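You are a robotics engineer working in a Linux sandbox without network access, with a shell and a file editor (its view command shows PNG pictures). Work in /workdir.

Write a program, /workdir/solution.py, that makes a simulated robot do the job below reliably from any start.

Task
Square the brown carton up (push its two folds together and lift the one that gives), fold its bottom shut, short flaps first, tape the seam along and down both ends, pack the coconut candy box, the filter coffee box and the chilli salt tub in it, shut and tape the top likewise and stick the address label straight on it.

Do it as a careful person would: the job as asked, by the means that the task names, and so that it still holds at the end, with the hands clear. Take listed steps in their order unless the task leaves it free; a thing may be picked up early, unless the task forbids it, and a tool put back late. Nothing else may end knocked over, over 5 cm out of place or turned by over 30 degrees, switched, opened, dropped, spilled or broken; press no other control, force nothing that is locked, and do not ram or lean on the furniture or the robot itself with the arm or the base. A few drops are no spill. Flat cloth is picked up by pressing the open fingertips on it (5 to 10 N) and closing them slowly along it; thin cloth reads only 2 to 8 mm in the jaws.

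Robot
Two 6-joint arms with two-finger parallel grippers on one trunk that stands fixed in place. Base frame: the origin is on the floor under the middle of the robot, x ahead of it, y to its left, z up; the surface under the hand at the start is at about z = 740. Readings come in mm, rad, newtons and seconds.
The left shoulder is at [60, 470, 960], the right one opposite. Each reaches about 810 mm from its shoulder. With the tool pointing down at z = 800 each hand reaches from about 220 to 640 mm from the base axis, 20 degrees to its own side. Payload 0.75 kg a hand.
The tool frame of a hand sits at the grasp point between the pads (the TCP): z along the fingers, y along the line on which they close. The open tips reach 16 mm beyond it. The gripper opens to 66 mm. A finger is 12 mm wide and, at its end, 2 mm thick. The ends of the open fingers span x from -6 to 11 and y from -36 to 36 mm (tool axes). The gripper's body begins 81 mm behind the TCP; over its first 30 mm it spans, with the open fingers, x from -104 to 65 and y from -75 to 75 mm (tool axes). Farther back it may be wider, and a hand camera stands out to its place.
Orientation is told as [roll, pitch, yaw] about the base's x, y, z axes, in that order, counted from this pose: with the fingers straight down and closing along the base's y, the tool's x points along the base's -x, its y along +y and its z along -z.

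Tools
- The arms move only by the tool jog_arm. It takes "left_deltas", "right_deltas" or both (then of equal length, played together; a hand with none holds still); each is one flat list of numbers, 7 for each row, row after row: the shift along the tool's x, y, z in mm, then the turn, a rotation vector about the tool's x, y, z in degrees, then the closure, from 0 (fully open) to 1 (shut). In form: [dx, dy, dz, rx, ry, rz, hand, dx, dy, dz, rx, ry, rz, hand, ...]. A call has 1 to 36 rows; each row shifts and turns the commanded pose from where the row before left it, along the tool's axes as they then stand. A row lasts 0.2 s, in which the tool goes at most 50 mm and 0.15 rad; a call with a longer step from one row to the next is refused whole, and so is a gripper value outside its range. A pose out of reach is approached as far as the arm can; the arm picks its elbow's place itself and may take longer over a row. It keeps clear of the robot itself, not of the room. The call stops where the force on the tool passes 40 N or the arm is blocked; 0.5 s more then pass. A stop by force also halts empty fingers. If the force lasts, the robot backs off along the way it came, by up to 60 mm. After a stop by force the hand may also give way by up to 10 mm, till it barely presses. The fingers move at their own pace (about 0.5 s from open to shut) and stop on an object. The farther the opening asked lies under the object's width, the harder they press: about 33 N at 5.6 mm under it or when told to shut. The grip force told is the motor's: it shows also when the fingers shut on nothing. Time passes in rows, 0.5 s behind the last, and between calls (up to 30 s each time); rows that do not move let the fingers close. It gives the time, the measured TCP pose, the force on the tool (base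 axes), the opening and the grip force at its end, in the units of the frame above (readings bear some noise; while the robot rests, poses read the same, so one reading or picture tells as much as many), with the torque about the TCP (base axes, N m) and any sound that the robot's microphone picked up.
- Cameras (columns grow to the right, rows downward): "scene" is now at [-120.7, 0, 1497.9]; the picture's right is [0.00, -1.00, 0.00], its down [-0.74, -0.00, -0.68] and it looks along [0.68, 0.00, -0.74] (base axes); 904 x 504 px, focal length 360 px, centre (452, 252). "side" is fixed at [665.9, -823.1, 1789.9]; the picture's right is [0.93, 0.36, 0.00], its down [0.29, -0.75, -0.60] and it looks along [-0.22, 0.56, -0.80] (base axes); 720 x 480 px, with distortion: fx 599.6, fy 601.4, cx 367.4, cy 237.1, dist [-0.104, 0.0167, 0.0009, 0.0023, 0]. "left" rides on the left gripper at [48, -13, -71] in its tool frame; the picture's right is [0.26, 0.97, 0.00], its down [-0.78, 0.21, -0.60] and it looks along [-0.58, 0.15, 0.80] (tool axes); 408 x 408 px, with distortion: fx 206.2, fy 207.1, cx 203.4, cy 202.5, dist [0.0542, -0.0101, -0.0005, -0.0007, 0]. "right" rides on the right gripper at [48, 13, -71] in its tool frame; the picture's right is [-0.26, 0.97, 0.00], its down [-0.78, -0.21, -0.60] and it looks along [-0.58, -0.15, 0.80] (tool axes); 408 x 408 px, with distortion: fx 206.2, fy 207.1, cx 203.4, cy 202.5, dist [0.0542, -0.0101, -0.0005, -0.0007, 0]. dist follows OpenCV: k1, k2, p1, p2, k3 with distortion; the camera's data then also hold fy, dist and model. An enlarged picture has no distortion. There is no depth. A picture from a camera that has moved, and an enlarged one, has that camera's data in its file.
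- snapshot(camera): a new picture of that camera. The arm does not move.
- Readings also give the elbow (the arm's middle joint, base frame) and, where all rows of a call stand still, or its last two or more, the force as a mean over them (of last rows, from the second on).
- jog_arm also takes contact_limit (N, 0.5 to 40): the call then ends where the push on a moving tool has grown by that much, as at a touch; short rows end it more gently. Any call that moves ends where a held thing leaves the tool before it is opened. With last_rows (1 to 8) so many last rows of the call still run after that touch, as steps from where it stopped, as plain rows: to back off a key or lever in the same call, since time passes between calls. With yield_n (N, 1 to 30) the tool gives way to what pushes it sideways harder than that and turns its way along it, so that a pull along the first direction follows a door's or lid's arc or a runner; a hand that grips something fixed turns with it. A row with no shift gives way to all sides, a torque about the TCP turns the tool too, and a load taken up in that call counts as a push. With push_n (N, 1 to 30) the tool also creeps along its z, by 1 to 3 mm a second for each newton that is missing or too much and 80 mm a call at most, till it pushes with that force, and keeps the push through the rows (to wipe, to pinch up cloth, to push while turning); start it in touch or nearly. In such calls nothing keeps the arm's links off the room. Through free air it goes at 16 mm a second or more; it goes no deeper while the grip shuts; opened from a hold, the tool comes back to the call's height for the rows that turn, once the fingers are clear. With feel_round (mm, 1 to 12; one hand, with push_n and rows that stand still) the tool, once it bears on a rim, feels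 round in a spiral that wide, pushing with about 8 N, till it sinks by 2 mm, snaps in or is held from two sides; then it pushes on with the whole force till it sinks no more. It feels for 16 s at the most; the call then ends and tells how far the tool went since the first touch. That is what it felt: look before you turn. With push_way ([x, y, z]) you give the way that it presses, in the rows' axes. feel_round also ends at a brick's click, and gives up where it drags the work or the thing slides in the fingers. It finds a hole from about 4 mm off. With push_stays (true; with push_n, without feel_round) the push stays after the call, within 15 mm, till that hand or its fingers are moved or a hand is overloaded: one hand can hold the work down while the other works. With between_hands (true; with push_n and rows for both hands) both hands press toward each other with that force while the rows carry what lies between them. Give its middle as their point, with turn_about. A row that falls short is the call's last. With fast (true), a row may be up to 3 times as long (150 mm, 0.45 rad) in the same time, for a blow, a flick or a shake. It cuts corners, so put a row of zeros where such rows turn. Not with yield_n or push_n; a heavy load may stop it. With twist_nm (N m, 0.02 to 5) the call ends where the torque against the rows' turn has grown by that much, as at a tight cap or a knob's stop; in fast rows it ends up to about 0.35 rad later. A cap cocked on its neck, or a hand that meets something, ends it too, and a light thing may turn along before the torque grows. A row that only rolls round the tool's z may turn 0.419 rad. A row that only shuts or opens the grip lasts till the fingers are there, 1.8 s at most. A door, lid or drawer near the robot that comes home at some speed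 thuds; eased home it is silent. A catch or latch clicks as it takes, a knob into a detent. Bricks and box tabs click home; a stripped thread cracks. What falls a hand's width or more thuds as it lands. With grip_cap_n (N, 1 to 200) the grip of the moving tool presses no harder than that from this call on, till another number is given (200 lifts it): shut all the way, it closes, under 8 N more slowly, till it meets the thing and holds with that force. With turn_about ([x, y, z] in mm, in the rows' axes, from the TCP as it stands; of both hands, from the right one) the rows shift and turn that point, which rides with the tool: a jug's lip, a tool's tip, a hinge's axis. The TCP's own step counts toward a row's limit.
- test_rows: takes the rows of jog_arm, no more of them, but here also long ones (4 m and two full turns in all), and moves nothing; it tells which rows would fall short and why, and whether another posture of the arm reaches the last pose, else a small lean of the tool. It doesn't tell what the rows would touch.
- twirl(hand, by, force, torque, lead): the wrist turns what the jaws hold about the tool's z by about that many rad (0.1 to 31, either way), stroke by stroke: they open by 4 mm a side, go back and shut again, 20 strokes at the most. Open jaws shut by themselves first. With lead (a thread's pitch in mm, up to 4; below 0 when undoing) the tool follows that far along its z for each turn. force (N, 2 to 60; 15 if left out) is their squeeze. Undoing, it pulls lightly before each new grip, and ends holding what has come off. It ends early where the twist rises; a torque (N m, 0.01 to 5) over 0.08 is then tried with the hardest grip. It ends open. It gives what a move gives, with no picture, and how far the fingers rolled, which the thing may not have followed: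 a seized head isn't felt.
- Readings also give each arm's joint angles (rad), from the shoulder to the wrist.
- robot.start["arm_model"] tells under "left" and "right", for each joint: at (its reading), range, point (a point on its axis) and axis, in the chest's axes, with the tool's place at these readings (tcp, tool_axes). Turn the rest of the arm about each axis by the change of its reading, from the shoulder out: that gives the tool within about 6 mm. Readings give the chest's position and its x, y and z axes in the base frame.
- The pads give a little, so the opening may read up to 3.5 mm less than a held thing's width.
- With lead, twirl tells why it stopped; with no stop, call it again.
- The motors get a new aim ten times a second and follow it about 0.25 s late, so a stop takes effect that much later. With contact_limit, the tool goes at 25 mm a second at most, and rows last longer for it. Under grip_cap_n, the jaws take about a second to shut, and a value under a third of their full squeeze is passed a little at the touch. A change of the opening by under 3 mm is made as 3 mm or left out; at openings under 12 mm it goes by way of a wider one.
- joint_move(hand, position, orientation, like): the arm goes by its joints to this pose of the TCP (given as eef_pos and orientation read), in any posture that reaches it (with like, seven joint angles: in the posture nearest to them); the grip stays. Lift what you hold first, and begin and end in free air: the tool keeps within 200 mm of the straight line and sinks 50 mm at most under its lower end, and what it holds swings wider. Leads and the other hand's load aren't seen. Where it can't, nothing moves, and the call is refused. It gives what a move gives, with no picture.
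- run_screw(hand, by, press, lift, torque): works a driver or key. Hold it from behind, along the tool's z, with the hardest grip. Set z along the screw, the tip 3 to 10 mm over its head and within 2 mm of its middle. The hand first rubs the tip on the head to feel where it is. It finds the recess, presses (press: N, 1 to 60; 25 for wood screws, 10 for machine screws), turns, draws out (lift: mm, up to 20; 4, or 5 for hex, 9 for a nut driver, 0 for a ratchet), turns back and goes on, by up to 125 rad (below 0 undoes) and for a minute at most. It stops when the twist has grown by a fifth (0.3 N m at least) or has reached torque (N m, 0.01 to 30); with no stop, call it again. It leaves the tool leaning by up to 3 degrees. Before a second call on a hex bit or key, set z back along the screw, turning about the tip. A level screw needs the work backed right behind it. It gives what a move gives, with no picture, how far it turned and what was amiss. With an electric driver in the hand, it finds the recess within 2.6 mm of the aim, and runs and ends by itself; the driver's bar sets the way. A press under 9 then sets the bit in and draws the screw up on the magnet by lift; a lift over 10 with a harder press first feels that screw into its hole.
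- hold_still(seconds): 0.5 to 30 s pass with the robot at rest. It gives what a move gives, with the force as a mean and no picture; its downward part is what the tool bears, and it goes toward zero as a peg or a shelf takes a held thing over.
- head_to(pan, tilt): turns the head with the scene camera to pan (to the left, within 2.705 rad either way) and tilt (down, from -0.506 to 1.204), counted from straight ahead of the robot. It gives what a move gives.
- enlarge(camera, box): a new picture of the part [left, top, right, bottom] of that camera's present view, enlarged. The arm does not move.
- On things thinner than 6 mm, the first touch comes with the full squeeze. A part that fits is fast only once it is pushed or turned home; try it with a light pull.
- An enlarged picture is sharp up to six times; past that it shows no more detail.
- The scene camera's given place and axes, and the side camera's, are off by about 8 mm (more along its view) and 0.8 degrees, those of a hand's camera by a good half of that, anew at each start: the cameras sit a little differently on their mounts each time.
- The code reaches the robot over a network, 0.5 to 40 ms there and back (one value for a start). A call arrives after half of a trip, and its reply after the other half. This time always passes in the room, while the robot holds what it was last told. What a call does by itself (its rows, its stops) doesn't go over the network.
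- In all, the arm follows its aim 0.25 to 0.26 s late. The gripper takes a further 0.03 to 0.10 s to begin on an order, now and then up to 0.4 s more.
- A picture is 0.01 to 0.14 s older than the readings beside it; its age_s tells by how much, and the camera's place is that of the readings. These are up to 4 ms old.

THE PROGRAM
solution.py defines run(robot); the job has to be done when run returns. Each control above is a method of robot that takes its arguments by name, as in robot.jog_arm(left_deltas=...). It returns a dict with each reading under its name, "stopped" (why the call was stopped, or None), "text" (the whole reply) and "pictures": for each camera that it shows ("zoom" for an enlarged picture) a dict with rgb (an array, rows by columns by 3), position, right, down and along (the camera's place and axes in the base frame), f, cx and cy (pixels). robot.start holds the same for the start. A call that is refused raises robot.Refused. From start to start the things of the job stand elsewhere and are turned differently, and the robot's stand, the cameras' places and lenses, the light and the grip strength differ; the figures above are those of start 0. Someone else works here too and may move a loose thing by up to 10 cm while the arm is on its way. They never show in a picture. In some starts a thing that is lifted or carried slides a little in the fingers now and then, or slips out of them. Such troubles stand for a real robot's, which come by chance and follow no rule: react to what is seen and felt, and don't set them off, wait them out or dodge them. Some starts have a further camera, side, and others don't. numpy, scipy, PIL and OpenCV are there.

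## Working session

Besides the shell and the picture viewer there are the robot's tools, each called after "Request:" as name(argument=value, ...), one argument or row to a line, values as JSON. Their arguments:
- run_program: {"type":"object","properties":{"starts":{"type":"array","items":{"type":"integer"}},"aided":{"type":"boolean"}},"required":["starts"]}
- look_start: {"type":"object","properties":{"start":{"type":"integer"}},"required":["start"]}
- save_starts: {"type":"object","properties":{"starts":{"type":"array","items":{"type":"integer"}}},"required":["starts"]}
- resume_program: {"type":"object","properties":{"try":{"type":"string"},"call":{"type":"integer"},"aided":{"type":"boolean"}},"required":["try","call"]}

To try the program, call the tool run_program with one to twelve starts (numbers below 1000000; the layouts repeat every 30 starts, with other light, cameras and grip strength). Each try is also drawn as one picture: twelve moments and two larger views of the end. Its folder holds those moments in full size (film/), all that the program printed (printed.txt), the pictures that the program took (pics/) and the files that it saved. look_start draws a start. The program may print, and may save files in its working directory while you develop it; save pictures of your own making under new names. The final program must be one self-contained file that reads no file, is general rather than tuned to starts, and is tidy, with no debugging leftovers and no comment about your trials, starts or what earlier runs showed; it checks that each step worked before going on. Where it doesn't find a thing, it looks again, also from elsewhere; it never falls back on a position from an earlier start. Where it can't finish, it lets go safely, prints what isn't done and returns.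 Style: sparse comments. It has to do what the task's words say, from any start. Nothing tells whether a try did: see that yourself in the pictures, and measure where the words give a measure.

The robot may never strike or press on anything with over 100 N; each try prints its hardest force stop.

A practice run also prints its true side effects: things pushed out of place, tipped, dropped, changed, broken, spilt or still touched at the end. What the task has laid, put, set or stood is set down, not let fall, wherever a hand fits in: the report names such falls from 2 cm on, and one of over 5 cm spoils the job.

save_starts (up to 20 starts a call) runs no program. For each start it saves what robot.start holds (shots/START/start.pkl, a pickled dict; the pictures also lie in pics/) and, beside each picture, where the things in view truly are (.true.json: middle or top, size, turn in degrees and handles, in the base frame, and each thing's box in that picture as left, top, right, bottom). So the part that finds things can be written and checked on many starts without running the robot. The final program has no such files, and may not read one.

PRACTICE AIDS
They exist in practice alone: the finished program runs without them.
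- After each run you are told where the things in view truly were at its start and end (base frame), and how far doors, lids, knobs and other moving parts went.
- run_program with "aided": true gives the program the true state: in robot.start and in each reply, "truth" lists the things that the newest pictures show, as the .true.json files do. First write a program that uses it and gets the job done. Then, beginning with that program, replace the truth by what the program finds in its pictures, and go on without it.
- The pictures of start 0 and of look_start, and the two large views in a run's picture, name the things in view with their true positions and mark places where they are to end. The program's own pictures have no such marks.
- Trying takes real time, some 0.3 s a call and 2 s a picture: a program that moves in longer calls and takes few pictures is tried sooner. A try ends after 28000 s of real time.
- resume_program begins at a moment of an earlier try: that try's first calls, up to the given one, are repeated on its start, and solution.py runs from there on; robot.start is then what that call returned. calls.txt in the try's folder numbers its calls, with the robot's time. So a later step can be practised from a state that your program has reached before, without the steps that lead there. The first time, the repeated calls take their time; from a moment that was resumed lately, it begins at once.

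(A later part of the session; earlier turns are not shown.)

Request:
run_program(
  starts=[0,127,18],
  aided=true,
)

```text
start 0: the program ran to its end; ended at 199 s after 184 calls; force stops 0; side effects: none; picture: runs/074_start0/film.png
truly, at the start (base frame, mm): brown carton middle [382.0, -109.0, 742.0], turned -57.0 degrees; coconut candy box middle [323.0, 93.0, 757.0], turned 1.0 degrees; brown carton inside top [345.0, -133.0, 823.0], turned -57.0 degrees; filter coffee box middle [441.0, 300.0, 760.0], turned -16.0 degrees; chilli salt tub middle [332.0, 209.0, 763.0], turned -111.0 degrees; address label middle [472.0, 144.0, 815.0], turned -115.0 degrees; brown carton left wall middle [366.0, -84.0, 748.0], turned to 2.0 degrees (shut 90.0, open 0.0); brown carton left top flap middle [440.0, -37.0, 748.0], turned to 0.0 degrees (shut 90.0, open 0.0); brown carton left bottom flap middle [292.0, -131.0, 748.0], turned to 0.0 degrees (shut 90.0, open 0.0); brown carton front top flap middle [459.0, -60.0, 742.0], turned to 0.0 degrees (shut 90.0, open 0.0); brown carton front bottom flap middle [305.0, -158.0, 742.0], turned to 0.0 degrees (shut 90.0, open 0.0); brown carton back wall middle [468.0, -244.0, 751.0], turned to 178.0 degrees (shut 90.0, open 0.0); brown carton back top flap middle [545.0, -195.0, 751.0], turned to 0.0 degrees (shut 90.0, open 0.0); brown carton back bottom flap middle [391.0, -293.0, 751.0], turned to 0.0 degrees (shut 90.0, open 0.0); brown carton right wall middle [484.0, -269.0, 745.0], turned to 2.0 degrees (shut 90.0, open 0.0); brown carton right top flap middle [558.0, -222.0, 745.0], turned to -0.0 degrees (shut 90.0, open 0.0)
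truly, at the end (base frame, mm): brown carton middle [329.0, -49.0, 742.0], turned -87.0 degrees; coconut candy box middle [321.0, 139.0, 757.0], turned 2.0 degrees; brown carton inside top [285.0, -52.0, 823.0], turned -87.0 degrees; filter coffee box middle [441.0, 300.0, 760.0], turned -16.0 degrees; chilli salt tub middle [332.0, 209.0, 763.0], turned -111.0 degrees; address label middle [472.0, 144.0, 815.0], turned -115.0 degrees; red tape gun middle [423.0, -498.0, 769.0], turned 33.0 degrees
truly, parts that move: brown carton left wall turns from 90 (shut) to 0 (open) degrees: 2 at the start, 2 to 70.4 on the way, 12.2 at the end; brown carton left top flap turns from 90 (shut) to 0 (open) degrees: 0 at the start, 0 to 0 on the way, 0 at the end; brown carton left bottom flap turns from 90 (shut) to 0 (open) degrees: 0 at the start, 0 to 0 on the way, 0 at the end; brown carton front top flap turns from 90 (shut) to 0 (open) degrees: 0 at the start, 0 to 0 on the way, 0 at the end; brown carton front bottom flap turns from 90 (shut) to 0 (open) degrees: 0 at the start, 0 to 0 on the way, 0 at the end; brown carton back wall turns from 90 (shut) to 0 (open) degrees: 178 at the start, 109.6 to 178 on the way, 167.8 at the end; brown carton back top flap turns from 90 (shut) to 0 (open) degrees: 0 at the start, 0 to 0 on the way, 0 at the end; brown carton back bottom flap turns from 90 (shut) to 0 (open) degrees: 0 at the start, 0 to 0 on the way, 0 at the end
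Trouble squaring the carton up: the carton is not square.
Trouble squaring the carton up: the carton is not square.
Not done: squaring the carton up, standing it bottom up, folding the bottom shut, taping the bottom, turning the carton upright, packing the goods, folding the top shut, taping the top, sticking the label on.

start 127: the program ran to its end; ended at 186 s after 170 calls; force stops 1, the hardest at 43 N; side effects: none; picture: runs/074_start127/film.png
truly, at the start (base frame, mm): brown carton middle [347.0, -118.0, 742.0], turned -95.0 degrees; coconut candy box middle [360.0, 51.0, 757.0], turned -9.0 degrees; brown carton inside top [303.0, -114.0, 823.0], turned -95.0 degrees; filter coffee box middle [319.0, 148.0, 760.0], turned -3.0 degrees; chilli salt tub middle [326.0, 280.0, 763.0], turned 38.0 degrees; address label middle [495.0, 152.0, 815.0], turned -95.0 degrees; brown carton left wall middle [350.0, -88.0, 748.0], turned to 2.0 degrees (shut 90.0, open 0.0); brown carton left bottom flap middle [263.0, -80.0, 748.0], turned to 0.0 degrees (shut 90.0, open 0.0); brown carton front bottom flap middle [256.0, -110.0, 742.0], turned to 0.0 degrees (shut 90.0, open 0.0); brown carton left top flap middle [437.0, -95.0, 748.0], turned to 0.0 degrees (shut 90.0, open 0.0); brown carton front top flap middle [438.0, -126.0, 742.0], turned to 0.0 degrees (shut 90.0, open 0.0); brown carton back wall middle [333.0, -277.0, 751.0], turned to 178.0 degrees (shut 90.0, open 0.0); brown carton back bottom flap middle [242.0, -269.0, 751.0], turned to 0.0 degrees (shut 90.0, open 0.0); brown carton back top flap middle [424.0, -285.0, 751.0], turned to 0.0 degrees (shut 90.0, open 0.0); label feeder middle [521.0, 150.0, 777.0],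 turned -95.0 degrees; brown carton right wall middle [331.0, -307.0, 745.0], turned to 2.0 degrees (shut 90.0, open 0.0)
truly, at the end (base frame, mm): brown carton middle [382.0, -31.0, 742.0], turned -89.0 degrees; coconut candy box middle [360.0, 125.0, 757.0], turned 2.0 degrees; brown carton inside top [338.0, -32.0, 823.0], turned -89.0 degrees; filter coffee box middle [317.0, 174.0, 760.0], turned 2.0 degrees; chilli salt tub middle [326.0, 280.0, 763.0], turned 38.0 degrees; address label middle [497.0, 155.0, 815.0], turned -94.0 degrees
truly, parts that move: brown carton left wall turns from 90 (shut) to 0 (open) degrees: 2 at the start, 2 to 69.3 on the way, 7 at the end; brown carton left bottom flap turns from 90 (shut) to 0 (open) degrees: 0 at the start, -0.9 to 0 on the way, -0.9 at the end; brown carton front bottom flap turns from 90 (shut) to 0 (open) degrees: 0 at the start, 0 to 0.1 on the way, 0 at the end; brown carton left top flap turns from 90 (shut) to 0 (open) degrees: 0 at the start, -0.6 to 3.8 on the way, -0.6 at the end; brown carton front top flap turns from 90 (shut) to 0 (open) degrees: 0 at the start, -2.2 to 0.1 on the way, 0.1 at the end; brown carton back wall turns from 90 (shut) to 0 (open) degrees: 178 at the start, 110.7 to 178 on the way, 173 at the end; brown carton back bottom flap turns from 90 (shut) to 0 (open) degrees: 0 at the start, 0 to 0.1 on the way, 0.1 at the end; brown carton back top flap turns from 90 (shut) to 0 (open) degrees: 0 at the start, 0 to 0.1 on the way, 0.1 at the end
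Trouble squaring the carton up: the carton is not seen lying on the table.
Trouble squaring the carton up: stopped in row 2 (right hand): the force on the tool passed its limit at 43 N (the readings are from after the stop); the commanded pose is now the measured one.
Not done: squaring the carton up, standing it bottom up, folding the bottom shut, taping the bottom, turning the carton upright, packing the goods, folding the top shut, taping the top, sticking the label on.

start 18: the program ran to its end; ended at 182 s after 168 calls; force stops 0; side effects: none; picture: runs/074_start18/film.png
truly, at the start (base frame, mm): brown carton middle [450.0, -20.0, 742.0], turned -90.0 degrees; coconut candy box middle [326.0, 271.0, 757.0], turned -58.0 degrees; brown carton inside top [405.0, -20.0, 823.0], turned -90.0 degrees; filter coffee box middle [436.0, 320.0, 760.0], turned 79.0 degrees; chilli salt tub middle [445.0, 226.0, 763.0], turned -90.0 degrees; address label middle [555.0, 260.0, 815.0], turned -90.0 degrees; brown carton left bottom flap middle [363.0, 10.0, 748.0], turned to 0.0 degrees (shut 90.0, open 0.0); brown carton front bottom flap middle [359.0, -20.0, 742.0], turned to 0.0 degrees (shut 90.0, open 0.0); brown carton left wall middle [450.0, 10.0, 748.0], turned to 2.0 degrees (shut 90.0, open 0.0); brown carton back bottom flap middle [359.0, -180.0, 751.0], turned to 0.0 degrees (shut 90.0, open 0.0); label feeder middle [581.0, 260.0, 777.0], turned -90.0 degrees; brown carton back wall middle [450.0, -180.0, 751.0], turned to 178.0 degrees (shut 90.0, open 0.0); brown carton right bottom flap middle [363.0, -210.0, 745.0], turned to -0.0 degrees (shut 90.0, open 0.0); brown carton left top flap middle [537.0, 10.0, 748.0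], turned to 0.0 degrees (shut 90.0, open 0.0); brown carton front top flap middle [541.0, -20.0, 742.0], turned to 0.0 degrees (shut 90.0, open 0.0); brown carton right wall middle [450.0, -210.0, 745.0], turned to 2.0 degrees (shut 90.0, open 0.0)
truly, at the end (base frame, mm): brown carton middle [364.0, 127.0, 742.0], turned -89.0 degrees; coconut candy box middle [324.0, 307.0, 757.0], turned -53.0 degrees; brown carton inside top [319.0, 126.0, 824.0], turned -89.0 degrees; filter coffee box middle [440.0, 346.0, 760.0], turned 90.0 degrees; chilli salt tub middle [448.0, 275.0, 763.0], turned -99.0 degrees; address label middle [555.0, 260.0, 815.0], turned -90.0 degrees; red tape gun middle [469.0, -436.0, 769.0], turned 10.0 degrees
truly, parts that move: brown carton left bottom flap turns from 90 (shut) to 0 (open) degrees: 0 at the start, 0 to 0 on the way, -0 at the end; brown carton front bottom flap turns from 90 (shut) to 0 (open) degrees: 0 at the start, 0 to 0 on the way, -0 at the end; brown carton left wall turns from 90 (shut) to 0 (open) degrees: 2 at the start, 2 to 68.7 on the way, 5.2 at the end; brown carton back bottom flap turns from 90 (shut) to 0 (open) degrees: 0 at the start, 0 to 0.1 on the way, 0.1 at the end; brown carton back wall turns from 90 (shut) to 0 (open) degrees: 178 at the start, 111.3 to 178 on the way, 174.8 at the end; brown carton right bottom flap turns from 90 (shut) to 0 (open) degrees: -0 at the start, -0.3 to -0 on the way, 0 at the end; brown carton left top flap turns from 90 (shut) to 0 (open) degrees: 0 at the start, 0 to 1.1 on the way, 0.5 at the end; brown carton front top flap turns from 90 (shut) to 0 (open) degrees: 0 at the start, -0.1 to 0 on the way, -0 at the end
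Trouble squaring the carton up: the carton is not seen lying on the table.
Trouble squaring the carton up: the carton is not seen lying on the table.
Not done: squaring the carton up, standing it bottom up, folding the bottom shut, taping the bottom, turning the carton upright, packing the goods, folding the top shut, taping the top, sticking the label on.
```

```bash
cd /workdir; for s in 0 18 127; do echo == $s; grep -E 'chocked|half|slack|propped|risen|drop|past|STOP|^over|Trouble' runs/074_start$s/log.txt | cut -c1-200 | head -9; done; ls runs/074_start18/film
```

```text
== 0
chocked l [4 4 0] F[-6 15 14] w40 r [-1 0 -1] F[0 -1 3] w56 | true [333.0, -127.0, 742.0] 3.0 tilt 0 wall 21.6
half l [4 4 0] F[-5 14 14] w40 r [2 -3 2] F[-2 -5 -4] w57 | true [334.0, -124.0, 754.0] 4.0 tilt 6 wall 51.2
STOP 120 stopped in row 3 (right hand): the held thing left the tool; the commanded pose is now the measured one
slack l [3 -4 10] F[0 1 -5] w40 r [3 1 4] F[7 0 -4] w56 | true [332.0, -116.0, 758.0] 5.0 tilt 9 wall 38.4
propped l [5 -5 12] F[-5 10 4] w40 r [2 0 6] F[-6 -4 -2] w56 | true [333.0, -109.0, 764.0] 4.0 tilt 12 wall 35.6
risen l [12 2 13] F[2 5 2] w40 r [18 -17 7] F[-7 -22 9] w57 | true [339.0, -75.0, 785.0] 4.0 tilt 23 wall 28.4
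drop [0 0 0] l [12 2 13] F[2 5 2] w40 r [18 -17 7] F[-7 -22 9] w57
STOP 127 stopped in row 5 (right hand): the held thing left the tool; the commanded pose is now the measured one
past l [8 -2 -14] F[0 -1 -5] w40 r [6 -2 7] F[-5 -7 1] w56
== 18
chocked l [3 4 1] F[-2 10 12] w40 r [0 -1 -1] F[-7 -4 3] w55 | true [362.0, -56.0, 742.0] 0.0 tilt 0 wall 21.9
half l [3 3 1] F[-3 10 15] w40 r [3 -4 0] F[-1 -5 -5] w57 | true [363.0, -54.0, 752.0] 1.0 tilt 5 wall 52.4
STOP 119 stopped in row 3 (right hand): the held thing left the tool; the commanded pose is now the measured one
slack l [5 -1 7] F[6 -4 -6] w40 r [2 0 4] F[6 1 -5] w55 | true [361.0, -46.0, 759.0] 1.0 tilt 9 wall 37.8
propped l [6 -1 10] F[-5 9 5] w40 r [6 0 8] F[-7 -8 0] w56 | true [365.0, -38.0, 764.0] 2.0 tilt 12 wall 35.8
risen l [14 5 10] F[2 9 8] w40 r [22 -16 12] F[-6 -23 8] w57 | true [374.0, -6.0, 786.0] 2.0 tilt 24 wall 29.1
drop [0 0 0] l [14 5 10] F[2 9 8] w40 r [22 -16 12] F[-6 -23 8] w57
STOP 126 stopped in row 3 (right hand): the held thing left the tool; the commanded pose is now the measured one
past l [7 -2 -15] F[-1 0 -6] w40 r [6 1 9] F[-7 -7 1] w55
== 127
chocked l [6 3 2] F[2 5 14] w41 r [0 0 -2] F[2 -2 2] w56 | true [374.0, -149.0, 742.0] -1.0 tilt 0 wall 22.2
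half l [6 1 2] F[2 4 12] w40 r [4 -7 2] F[-1 -7 -2] w57 | true [375.0, -148.0, 755.0] -1.0 tilt 6 wall 50.4
STOP 120 stopped in row 3 (right hand): the held thing left the tool; the commanded pose is now the measured one
slack l [5 -1 9] F[4 -6 -5] w40 r [3 0 5] F[6 0 -4] w57 | true [372.0, -139.0, 760.0] 0.0 tilt 9 wall 37.8
propped l [7 -3 12] F[-6 11 4] w40 r [3 1 7] F[-5 -3 -1] w57 | true [374.0, -129.0, 764.0] 0.0 tilt 12 wall 35.5
risen l [16 4 15] F[4 5 0] w41 r [17 -16 8] F[-4 -16 4] w57 | true [384.0, -93.0, 786.0] 1.0 tilt 24 wall 26.6
drop [0 0 0] l [16 4 15] F[4 5 0] w41 r [17 -16 8] F[-4 -16 4] w57
past l [7 -3 -15] F[-1 -1 -6] w40 r [6 1 8] F[-4 -6 2] w56
q0.79 e0.94 Trouble squaring the carton up: the carton is not seen lying on the table.
00_0s.png
01_23s.png
02_49s.png
03_59s.png
04_77s.png
05_102s.png
06_116s.png
07_130s.png
08_140s.png
09_150s.png
10_166s.png
11_182s.png
```

```bash
cd /workdir && ls && wc -l src/*.py dev/*.py
```

```text
dev
fitk.py
fitlag.py
fitlag2.py
lay.py
mk.sh
mk2.sh
mk3.sh
mont.py
pics
runs
shots
solution.py
src
st.py
stages.txt
stages2.txt
start0
t1.py
t10.py
t11.py
t12.py
t13.py
t2.py
t3.py
t4.py
t5.py
t6.py
t7.py
t8.py
t9.py
tab.py
v
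   153 src/a_geom.py
   262 src/b_robot.py
   341 src/c_vision.py
   166 src/d_start.py
   246 src/e_erect.py
   118 src/f_close.py
   228 src/g_tape.py
   162 src/h_pack.py
   101 src/i_label.py
    47 src/z_run.py
   200 dev/bot.py
   116 dev/dry.py
    20 dev/e1.py
    12 dev/e10.py
    31 dev/e11.py
    32 dev/e2.py
    24 dev/e3.py
    14 dev/e4.py
    17 dev/e5.py
    21 dev/e6.py
    29 dev/e7.py
    11 dev/e8.py
    15 dev/e9.py
    24 dev/fake.py
    88 dev/kin.py
     1 dev/l3.py
    11 dev/layouts.py
    11 dev/load.py
    14 dev/mont.py
     2 dev/r.py
    22 dev/s1.py
    55 dev/s2.py
    57 dev/s3.py
   105 dev/s4.py
     4 dev/sub.py
   123 dev/tail.py
    12 dev/viz.py
    12 dev/x1.py
    22 dev/x2.py
    17 dev/x3.py
  2946 total
```

```bash
cd /workdir && cat src/a_geom.py src/b_robot.py
```

```text
"""Erects a carton, tapes its bottom, packs three goods, tapes its top and labels it.

Lengths are in mm, forces in N, angles in degrees except for joints.
"""
import math
import re
from collections import namedtuple

import cv2
import numpy as np
from scipy.optimize import least_squares
from scipy.spatial.transform import Rotation


class Failed(Exception):
    """A step did not work."""


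# ---------------------------------------------------------------- geometry

X, Y, Z = np.eye(3)
ZERO = np.zeros(3)
DEG = math.pi / 180
DOWN = np.diag([-1., 1., -1.])


def vec(*a):
    return np.array(a, float)


def norm(v):
    return float(np.linalg.norm(v))


def unit(v):
    return v / norm(v)


def sin(a):
    return math.sin(a * DEG)


def cos(a):
    return math.cos(a * DEG)


def heading(v):
    return math.atan2(v[1], v[0]) / DEG


def wrap(a, period=360):
    return (a + period / 2) % period - period / 2


def rot(v):
    return cv2.Rodrigues(np.asarray(v, float).reshape(3, 1))[0]


def rotvec(R):
    return Rotation.from_matrix(R).as_rotvec()


def Rx(a):
    return rot(X * a * DEG)


def Ry(a):
    return rot(Y * a * DEG)


def Rz(a):
    return rot(Z * a * DEG)


def frame(z, x):
    z = unit(z)
    x = unit(x - z * (x @ z))
    return np.column_stack([x, np.cross(z, x), z])


def aimed(azimuth, dip):
    """Tool axes with the fingers pointing that way and closing on a level line."""
    return Rz(azimuth) @ Ry(dip - 90) @ DOWN


def cuboid(xs, ys, zs):
    return np.array([(x, y, z) for x in xs for y in ys for z in zs], float)


def cylinder(x, y, radius, zs):
    return np.array([(x + radius * cos(a), y + radius * sin(a), z) for a in range(0, 360, 15) for z in zs])


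# ---------------------------------------------------------------- arm model

SHOULDER = {'left': vec(60, 470, 960), 'right': vec(60, -470, 960)}
JOINT_SIGN = {'left': vec(-1, 1, 1, -1, 1, -1), 'right': np.ones(6)}
LOW = vec(-3.054, -1.815, .4, -3.054, -1.832, -3.054)
HIGH = vec(3.054, 1.221, 3.106, 3.054, 2.199, 3.054)
STIFFNESS = vec(80, 250, 220, 50, 60, 22)
UPPER, FOREARM, HAND = vec(59.55, 0, 300), 300, 200
PARKED = vec(0, -.35, 1.6)
TIP = vec(3, 0, 16)
OPEN = 66


def chain(side, q):
    """TCP, tool axes, elbow and wrist."""
    R = rot(Z * q[0]) @ rot(Y * q[1])
    elbow = SHOULDER[side] + R @ UPPER
    R = R @ rot(Y * q[2])
    wrist = elbow + R[:, 2] * FOREARM
    R = R @ rot(Z * q[3]) @ rot(Y * q[4]) @ rot(Z * q[5])
    return wrist + R[:, 2] * HAND, R, elbow, wrist


def postures(side, p, R):
    """Joints for both ways of bending the wrist; none if out of reach."""
    w = p - R[:, 2] * HAND - SHOULDER[side]
    upper, crook = norm(UPPER), math.atan2(UPPER[0], UPPER[2])
    c = (w @ w - upper ** 2 - FOREARM ** 2) / (2 * FOREARM * upper)
    if abs(c) > 1:
        return []
    bend = math.acos(c)
    q0, q2 = math.atan2(w[1], w[0]), bend + crook
    q1 = math.atan2(math.hypot(w[0], w[1]), w[2]) - math.atan2(FOREARM * math.sin(bend), upper + FOREARM * c) - crook
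    M = (rot(Z * q0) @ rot(Y * (q1 + q2))).T @ R
    q4 = math.acos(np.clip(M[2, 2], -1, 1))
    return [vec(q0, q1, q2, math.atan2(s * M[1, 2], s * M[0, 2]), s * q4, math.atan2(s * M[2, 1], -s * M[2, 0]))
            for s in (1, -1)]


def nearest_posture(side, p, R, q):
    options = [q + wrap(o - q, 2 * math.pi) for o in postures(side, p, R)]
    return min(options, key=lambda o: np.abs(o - q).sum(), default=None)


def torques(side, q, point, force):
    """Joint torques (N m) of a force that acts at a point of the tool."""
    p, R, elbow, wrist = chain(side, q)
    A = rot(Z * q[0])
    B = A @ rot(Y * (q[1] + q[2]))
    axes = np.array([Z, A[:, 1], A[:, 1], B[:, 2], (B @ rot(Z * q[3]))[:, 1], R[:, 2]])
    pivots = np.array([SHOULDER[side]] * 2 + [elbow] + [wrist] * 3)
    return np.cross(axes, p + R @ point - pivots) @ force / 1000


def lag(side, q, sense):
    """How far gravity and friction keep the soft joints from their aim."""
    wrist, hand = (torques(side, q, -Z * back, -Z) for back in (HAND, HAND / 2))
    upper = .6 * (chain(side, q)[2] - SHOULDER[side]) @ rot(Z * q[0])[:, 0] / 1000 + .5 * wrist[1] + hand[1]
    sag = vec(0, 21.4 * upper, 28.6 * (.3 * wrist[2] + hand[2]), 83.7 * hand[3], 39.3 * hand[4], 0)
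    return (sag - sense * vec(4.7, .8 + 14.3 * abs(upper), 8.3, 3.7, 2.3, 6.1)) / 1000


# ---------------------------------------------------------------- motion

class Way(namedtuple('Way', 'P R gap F', defaults=(None, None, None, ZERO))):
    """A waypoint: place of the working point, tool axes, opening and force to exert."""

    def moved(self, shift):
        return self._replace(P=self.P + shift)

    def backed(self, by):
        return self.moved(-by * self.R[:, 2])

    def pushing(self, force):
        return self._replace(F=force)

    def opened(self, gap):
        return self._replace(gap=gap)

    def after(self, last):
        return Way(*(old if new is None else new for new, old in zip(self, last)))

    def towards(self, end, rows):
        turn = rotvec(self.R.T @ end.R)
        return [Way(self.P + (end.P - self.P) * u, self.R @ rot(turn * u), end.gap, self.F + (end.F - self.F) * u)
                for u in np.arange(1, rows + 1) / rows]


class Arm:
    """One arm, in calibrated coordinates: `zero` is what its joint readings lack, `mount` what its base's place lacks."""

    def __init__(self, rig, side, reply):
        self.rig, self.side = rig, side
        self.outward = Y if side == 'left' else -Y
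        self.zero, self.mount, self.sense = np.zeros(6), ZERO, np.zeros(6)
        self.point, self.load = TIP, (ZERO, ZERO)
        self.goal = Way(gap=OPEN)
        self.table_colour = find_table_colour(reply['pictures'][side]['rgb'])
        self.read(reply)
        self.resync()

    def read(self, reply):
        self.motors = np.delete(vec(*reply[self.side + '_joint angles']), 2) * JOINT_SIGN[self.side]
        self.told = (vec(*reply[self.side + '_eef_pos']),
                     Rotation.from_euler('xyz', reply[self.side + '_orientation']).as_matrix() @ DOWN)
        self.gap = reply[self.side + '_grip_width']

    def way_at(self, q):
        p, R = chain(self.side, q)[:2]
        return Way(p + self.mount + R @ self.point, R, self.goal.gap)

    def tcp(self, way):
        return way.P - way.R @ self.point - self.mount, way.R

    @property
    def now(self):
        return self.way_at(self.motors + self.zero)

    def resync(self):
        self.sent, self.plan, self.goal = self.told, self.motors + self.zero, self.now

    def work_with(self, point):
        self.goal = self.goal.moved(self.goal.R @ (point - self.point))
        self.point = point

    def rows_to(self, start, end, step, turn):
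        shift = max(norm(end.P - start.P), norm(end.P - start.P - (end.R - start.R) @ self.point))
        return max(1, math.ceil(max(shift / step, norm(rotvec(start.R.T @ end.R)) / turn, norm(end.F - start.F) / min(4, .4 * step))))

    def room(self, q, ways):
        """The least room (rad) that the joints keep on the way from q through the waypoints."""
        least, last = 1, self.way_at(q)
        for way in ways:
            way = way.after(last)
            for w in last.towards(way, self.rows_to(last, way, 20, .07)):
                following = nearest_posture(self.side, *self.tcp(w), q)
                if following is None:
                    return -9
                least = min(least, (following - LOW).min(), (HIGH - following).min(), .7 - np.abs(following - q).max())
                q = following
            last = way
        return least

    def best_posture(self, ways):
        options = [(self.room(q, ways), q) for q in postures(self.side, *self.tcp(ways[0]))]
        return max(options, key=lambda o: min(o[0], .3) + .02 * (o[1][4] > 0), default=(-9, None))

    def joints(self, way, q):
        q = nearest_posture(self.side, *self.tcp(way), q)
        if q is None or (q < LOW - .03).any() or (q > HIGH).any():
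            raise Failed(f'the {self.side} arm cannot reach {way.P.round()}')
        return q

    def row(self, way):
        """The next jog row; its aim leads the waypoint by what the soft joints will yield."""
        q = self.joints(way, self.plan)
        self.sense = np.clip(self.sense + (q - self.plan) / .01, -1, 1)
        self.plan, self.goal = q, way
        effort = torques(self.side, q, self.point, way.F) + torques(self.side, q, *self.load)
        p, R = chain(self.side, q - self.zero - lag(self.side, q, self.sense) + effort / STIFFNESS)[:2]
        p0, R0 = self.sent
        shift, turn = R0.T @ (p - p0), rotvec(R0.T @ R)
        shift, turn = shift / max(1, norm(shift) / 49.5), turn / max(1, norm(turn) / .148)
        self.sent = p0 + R0 @ shift, R0 @ rot(turn)
        return [float(v) for v in (*shift, *turn / DEG, 1 - way.gap / OPEN)]

    def look(self):
        """A picture of the hand's camera, placed by the calibrated joints."""
        picture = self.rig.call('enlarge', camera=self.side, box=[0, 0, 408, 408])['pictures']['zoom']
        sight = Sight(picture, np.zeros(6), self.table_colour)
        (p, R), now = self.told, self.now
        turn = now.R @ R.T
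        sight.origin, sight.axes = now.P - now.R @ self.point + turn @ (sight.origin - p), sight.axes @ turn.T
        return sight

    def go(self, *ways, **options):
        self.rig.play({self: ways}, **options)

    def shift(self, by, **options):
        self.go(Way(self.goal.P + by), **options)

    def grip(self, gap, **options):
        self.go(self.goal.opened(gap), hold=3, **options)

    def bear_down(self, depth):
        """Sink until the hand is held up by that much; gives the shift."""
        start = self.goal.P
        for _ in range(7):
            missing = depth - (self.now.P[2] - self.goal.P[2])
            if missing < 1:
                break
            self.shift(-Z * min(missing, 4))
        return self.goal.P - start

    def jump(self, q):
        p, R = chain(self.side, q - self.zero)[:2]
        reply = self.rig.call('joint_move', hand=self.side, position=p.tolist(),
                              orientation=Rotation.from_matrix(R @ DOWN).as_euler('xyz').tolist(),
                              like=np.insert((q - self.zero) * JOINT_SIGN[self.side], 2, 0).tolist())
        if reply['stopped']:
            self.resync()
            raise Failed(f'the {self.side} arm was stopped: {reply["stopped"]}')
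        self.sense = np.clip(self.sense + (q - self.plan) / .01, -1, 1)
        self.sent, self.plan, self.goal = (p, R), q, self.way_at(q)

    @property
    def parked(self):
        return np.abs(self.plan[:3] - PARKED).max() < .05

    def withdraw(self):
        """Stop pressing, draw the empty hand back and up, and park it."""
        self.load = ZERO, ZERO
        self.work_with(TIP)
        if self.parked:
            return
        here = self.now
        for back, up in ((30, 110), (60, 50), (80, 0), (0, 40)):
            way = here.backed(back).moved(Z * up)
            if self.room(self.plan, [here, way]) > 0:
                self.go(here, way, step=20)
                break
        else:
            self.rig.call('jog_arm', **{self.side + '_deltas': [0, 0, -20, 0, 0, 0, 1 - here.gap / OPEN] * 4})
            self.resync()
        self.park()

    def park(self):
        if not self.parked:
            self.jump(np.r_[PARKED, self.plan[3:]])

    def enter(self, ways):
        """Come from the parking place to the first waypoint, in a posture that can follow the others."""
        room, q = self.best_posture(ways)
        if room < 0:
            raise Failed(f'the {self.side} arm has no way through {[w.P.round().tolist() for w in ways]}')
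        self.park()
        self.jump(np.r_[PARKED, q[3:]])
        self.jump(q)
        self.go(ways[0])


class Rig:
    """Both arms and the cameras."""

    def __init__(self, robot):
        self.robot = robot
        self.left, self.right = self.arms = [Arm(self, side, robot.start) for side in ('left', 'right')]
        self.camera_error = np.zeros(6)
        self.wide = self.table_colour = None

    def call(self, tool, **arguments):
        try:
            reply = getattr(self.robot, tool)(**arguments)
        except self.robot.Refused as refusal:
            raise Failed(f'{tool} was refused: {refusal}') from None
        if 'left_eef_pos' in reply:
            for arm in self.arms:
                arm.read(reply)
        return reply

    def wait(self, seconds):
        self.call('hold_still', seconds=seconds)

    def play(self, paths, step=34, turn=.12, hold=0, **options):
        """Move the arms through equally many waypoints each, at most `step` and `turn` a row."""
        arms, rows = list(paths), []
        last, qs = [arm.goal for arm in arms], [arm.plan for arm in arms]
        for ends in zip(*paths.values()):
            ends = [way.after(old) for way, old in zip(ends, last)]
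            count = max(arm.rows_to(old, way, step, turn) for arm, old, way in zip(arms, last, ends))
            for ways in zip(*[old.towards(way, count) for old, way in zip(last, ends)]):
                following = [arm.joints(way, q) for arm, way, q in zip(arms, ways, qs)]
                parts = 1 + int(np.abs(np.subtract(following, qs)).max() / .22)
                rows += zip(*[old.towards(way, parts) for old, way in zip(last, ways)])
                last, qs = ways, following
        rows += [rows[-1]] * hold
        for _ in range(4 + len(rows) // 36):
            reply = self.call('jog_arm', **options, **{
                arm.side + '_deltas': [v for ways in rows[:36] for v in arm.row(ways[i])] for i, arm in enumerate(arms)})
            short = re.search(r'as far as the arm can: row (\d+)', reply['text'])
            stop = reply['stopped'] or (short and short.group(0))
            if not stop:
                rows = rows[36:]
                if not rows:
                    return
                continue
            for arm in arms:
                arm.resync()
            done = re.search(r'row (\d+)', stop)
            if not done or not (short or 'left the tool' in stop):
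                break
            rows = rows[min(int(done.group(1)), len(rows) - 1):]
        raise Failed(stop)

    def both(self, *pairs, **options):
        self.play(dict(zip(self.arms, zip(*pairs))), **options)

    def enter(self, pairs):
        for arm, ways in zip(self.arms, zip(*pairs)):
            arm.enter(ways)

    def park(self):
        for arm in self.arms:
            arm.park()

    def withdraw(self):
        for arm in self.arms:
            arm.withdraw()

    def face(self, pan, tilt):
        self.call('head_to', pan=pan, tilt=tilt)
        self.wide = Sight(self.call('snapshot', camera='scene')['pictures']['scene'], self.camera_error)

    def look(self, P, height):
        """An enlarged scene picture about a place, `height` mm high there."""
        wide = self.wide
        rows, columns = wide.rgb.shape[:2]
        half = vec(columns / rows, 1) * height * wide.scale(P) / 2
        u = wide.project(P)
        box = np.r_[np.maximum(u - half, 0), np.minimum(u + half, (columns, rows))]
        picture = self.call('enlarge', camera='scene', box=[int(v) for v in box])['pictures']['zoom']
        return Sight(picture, self.camera_error, self.table_colour)
```

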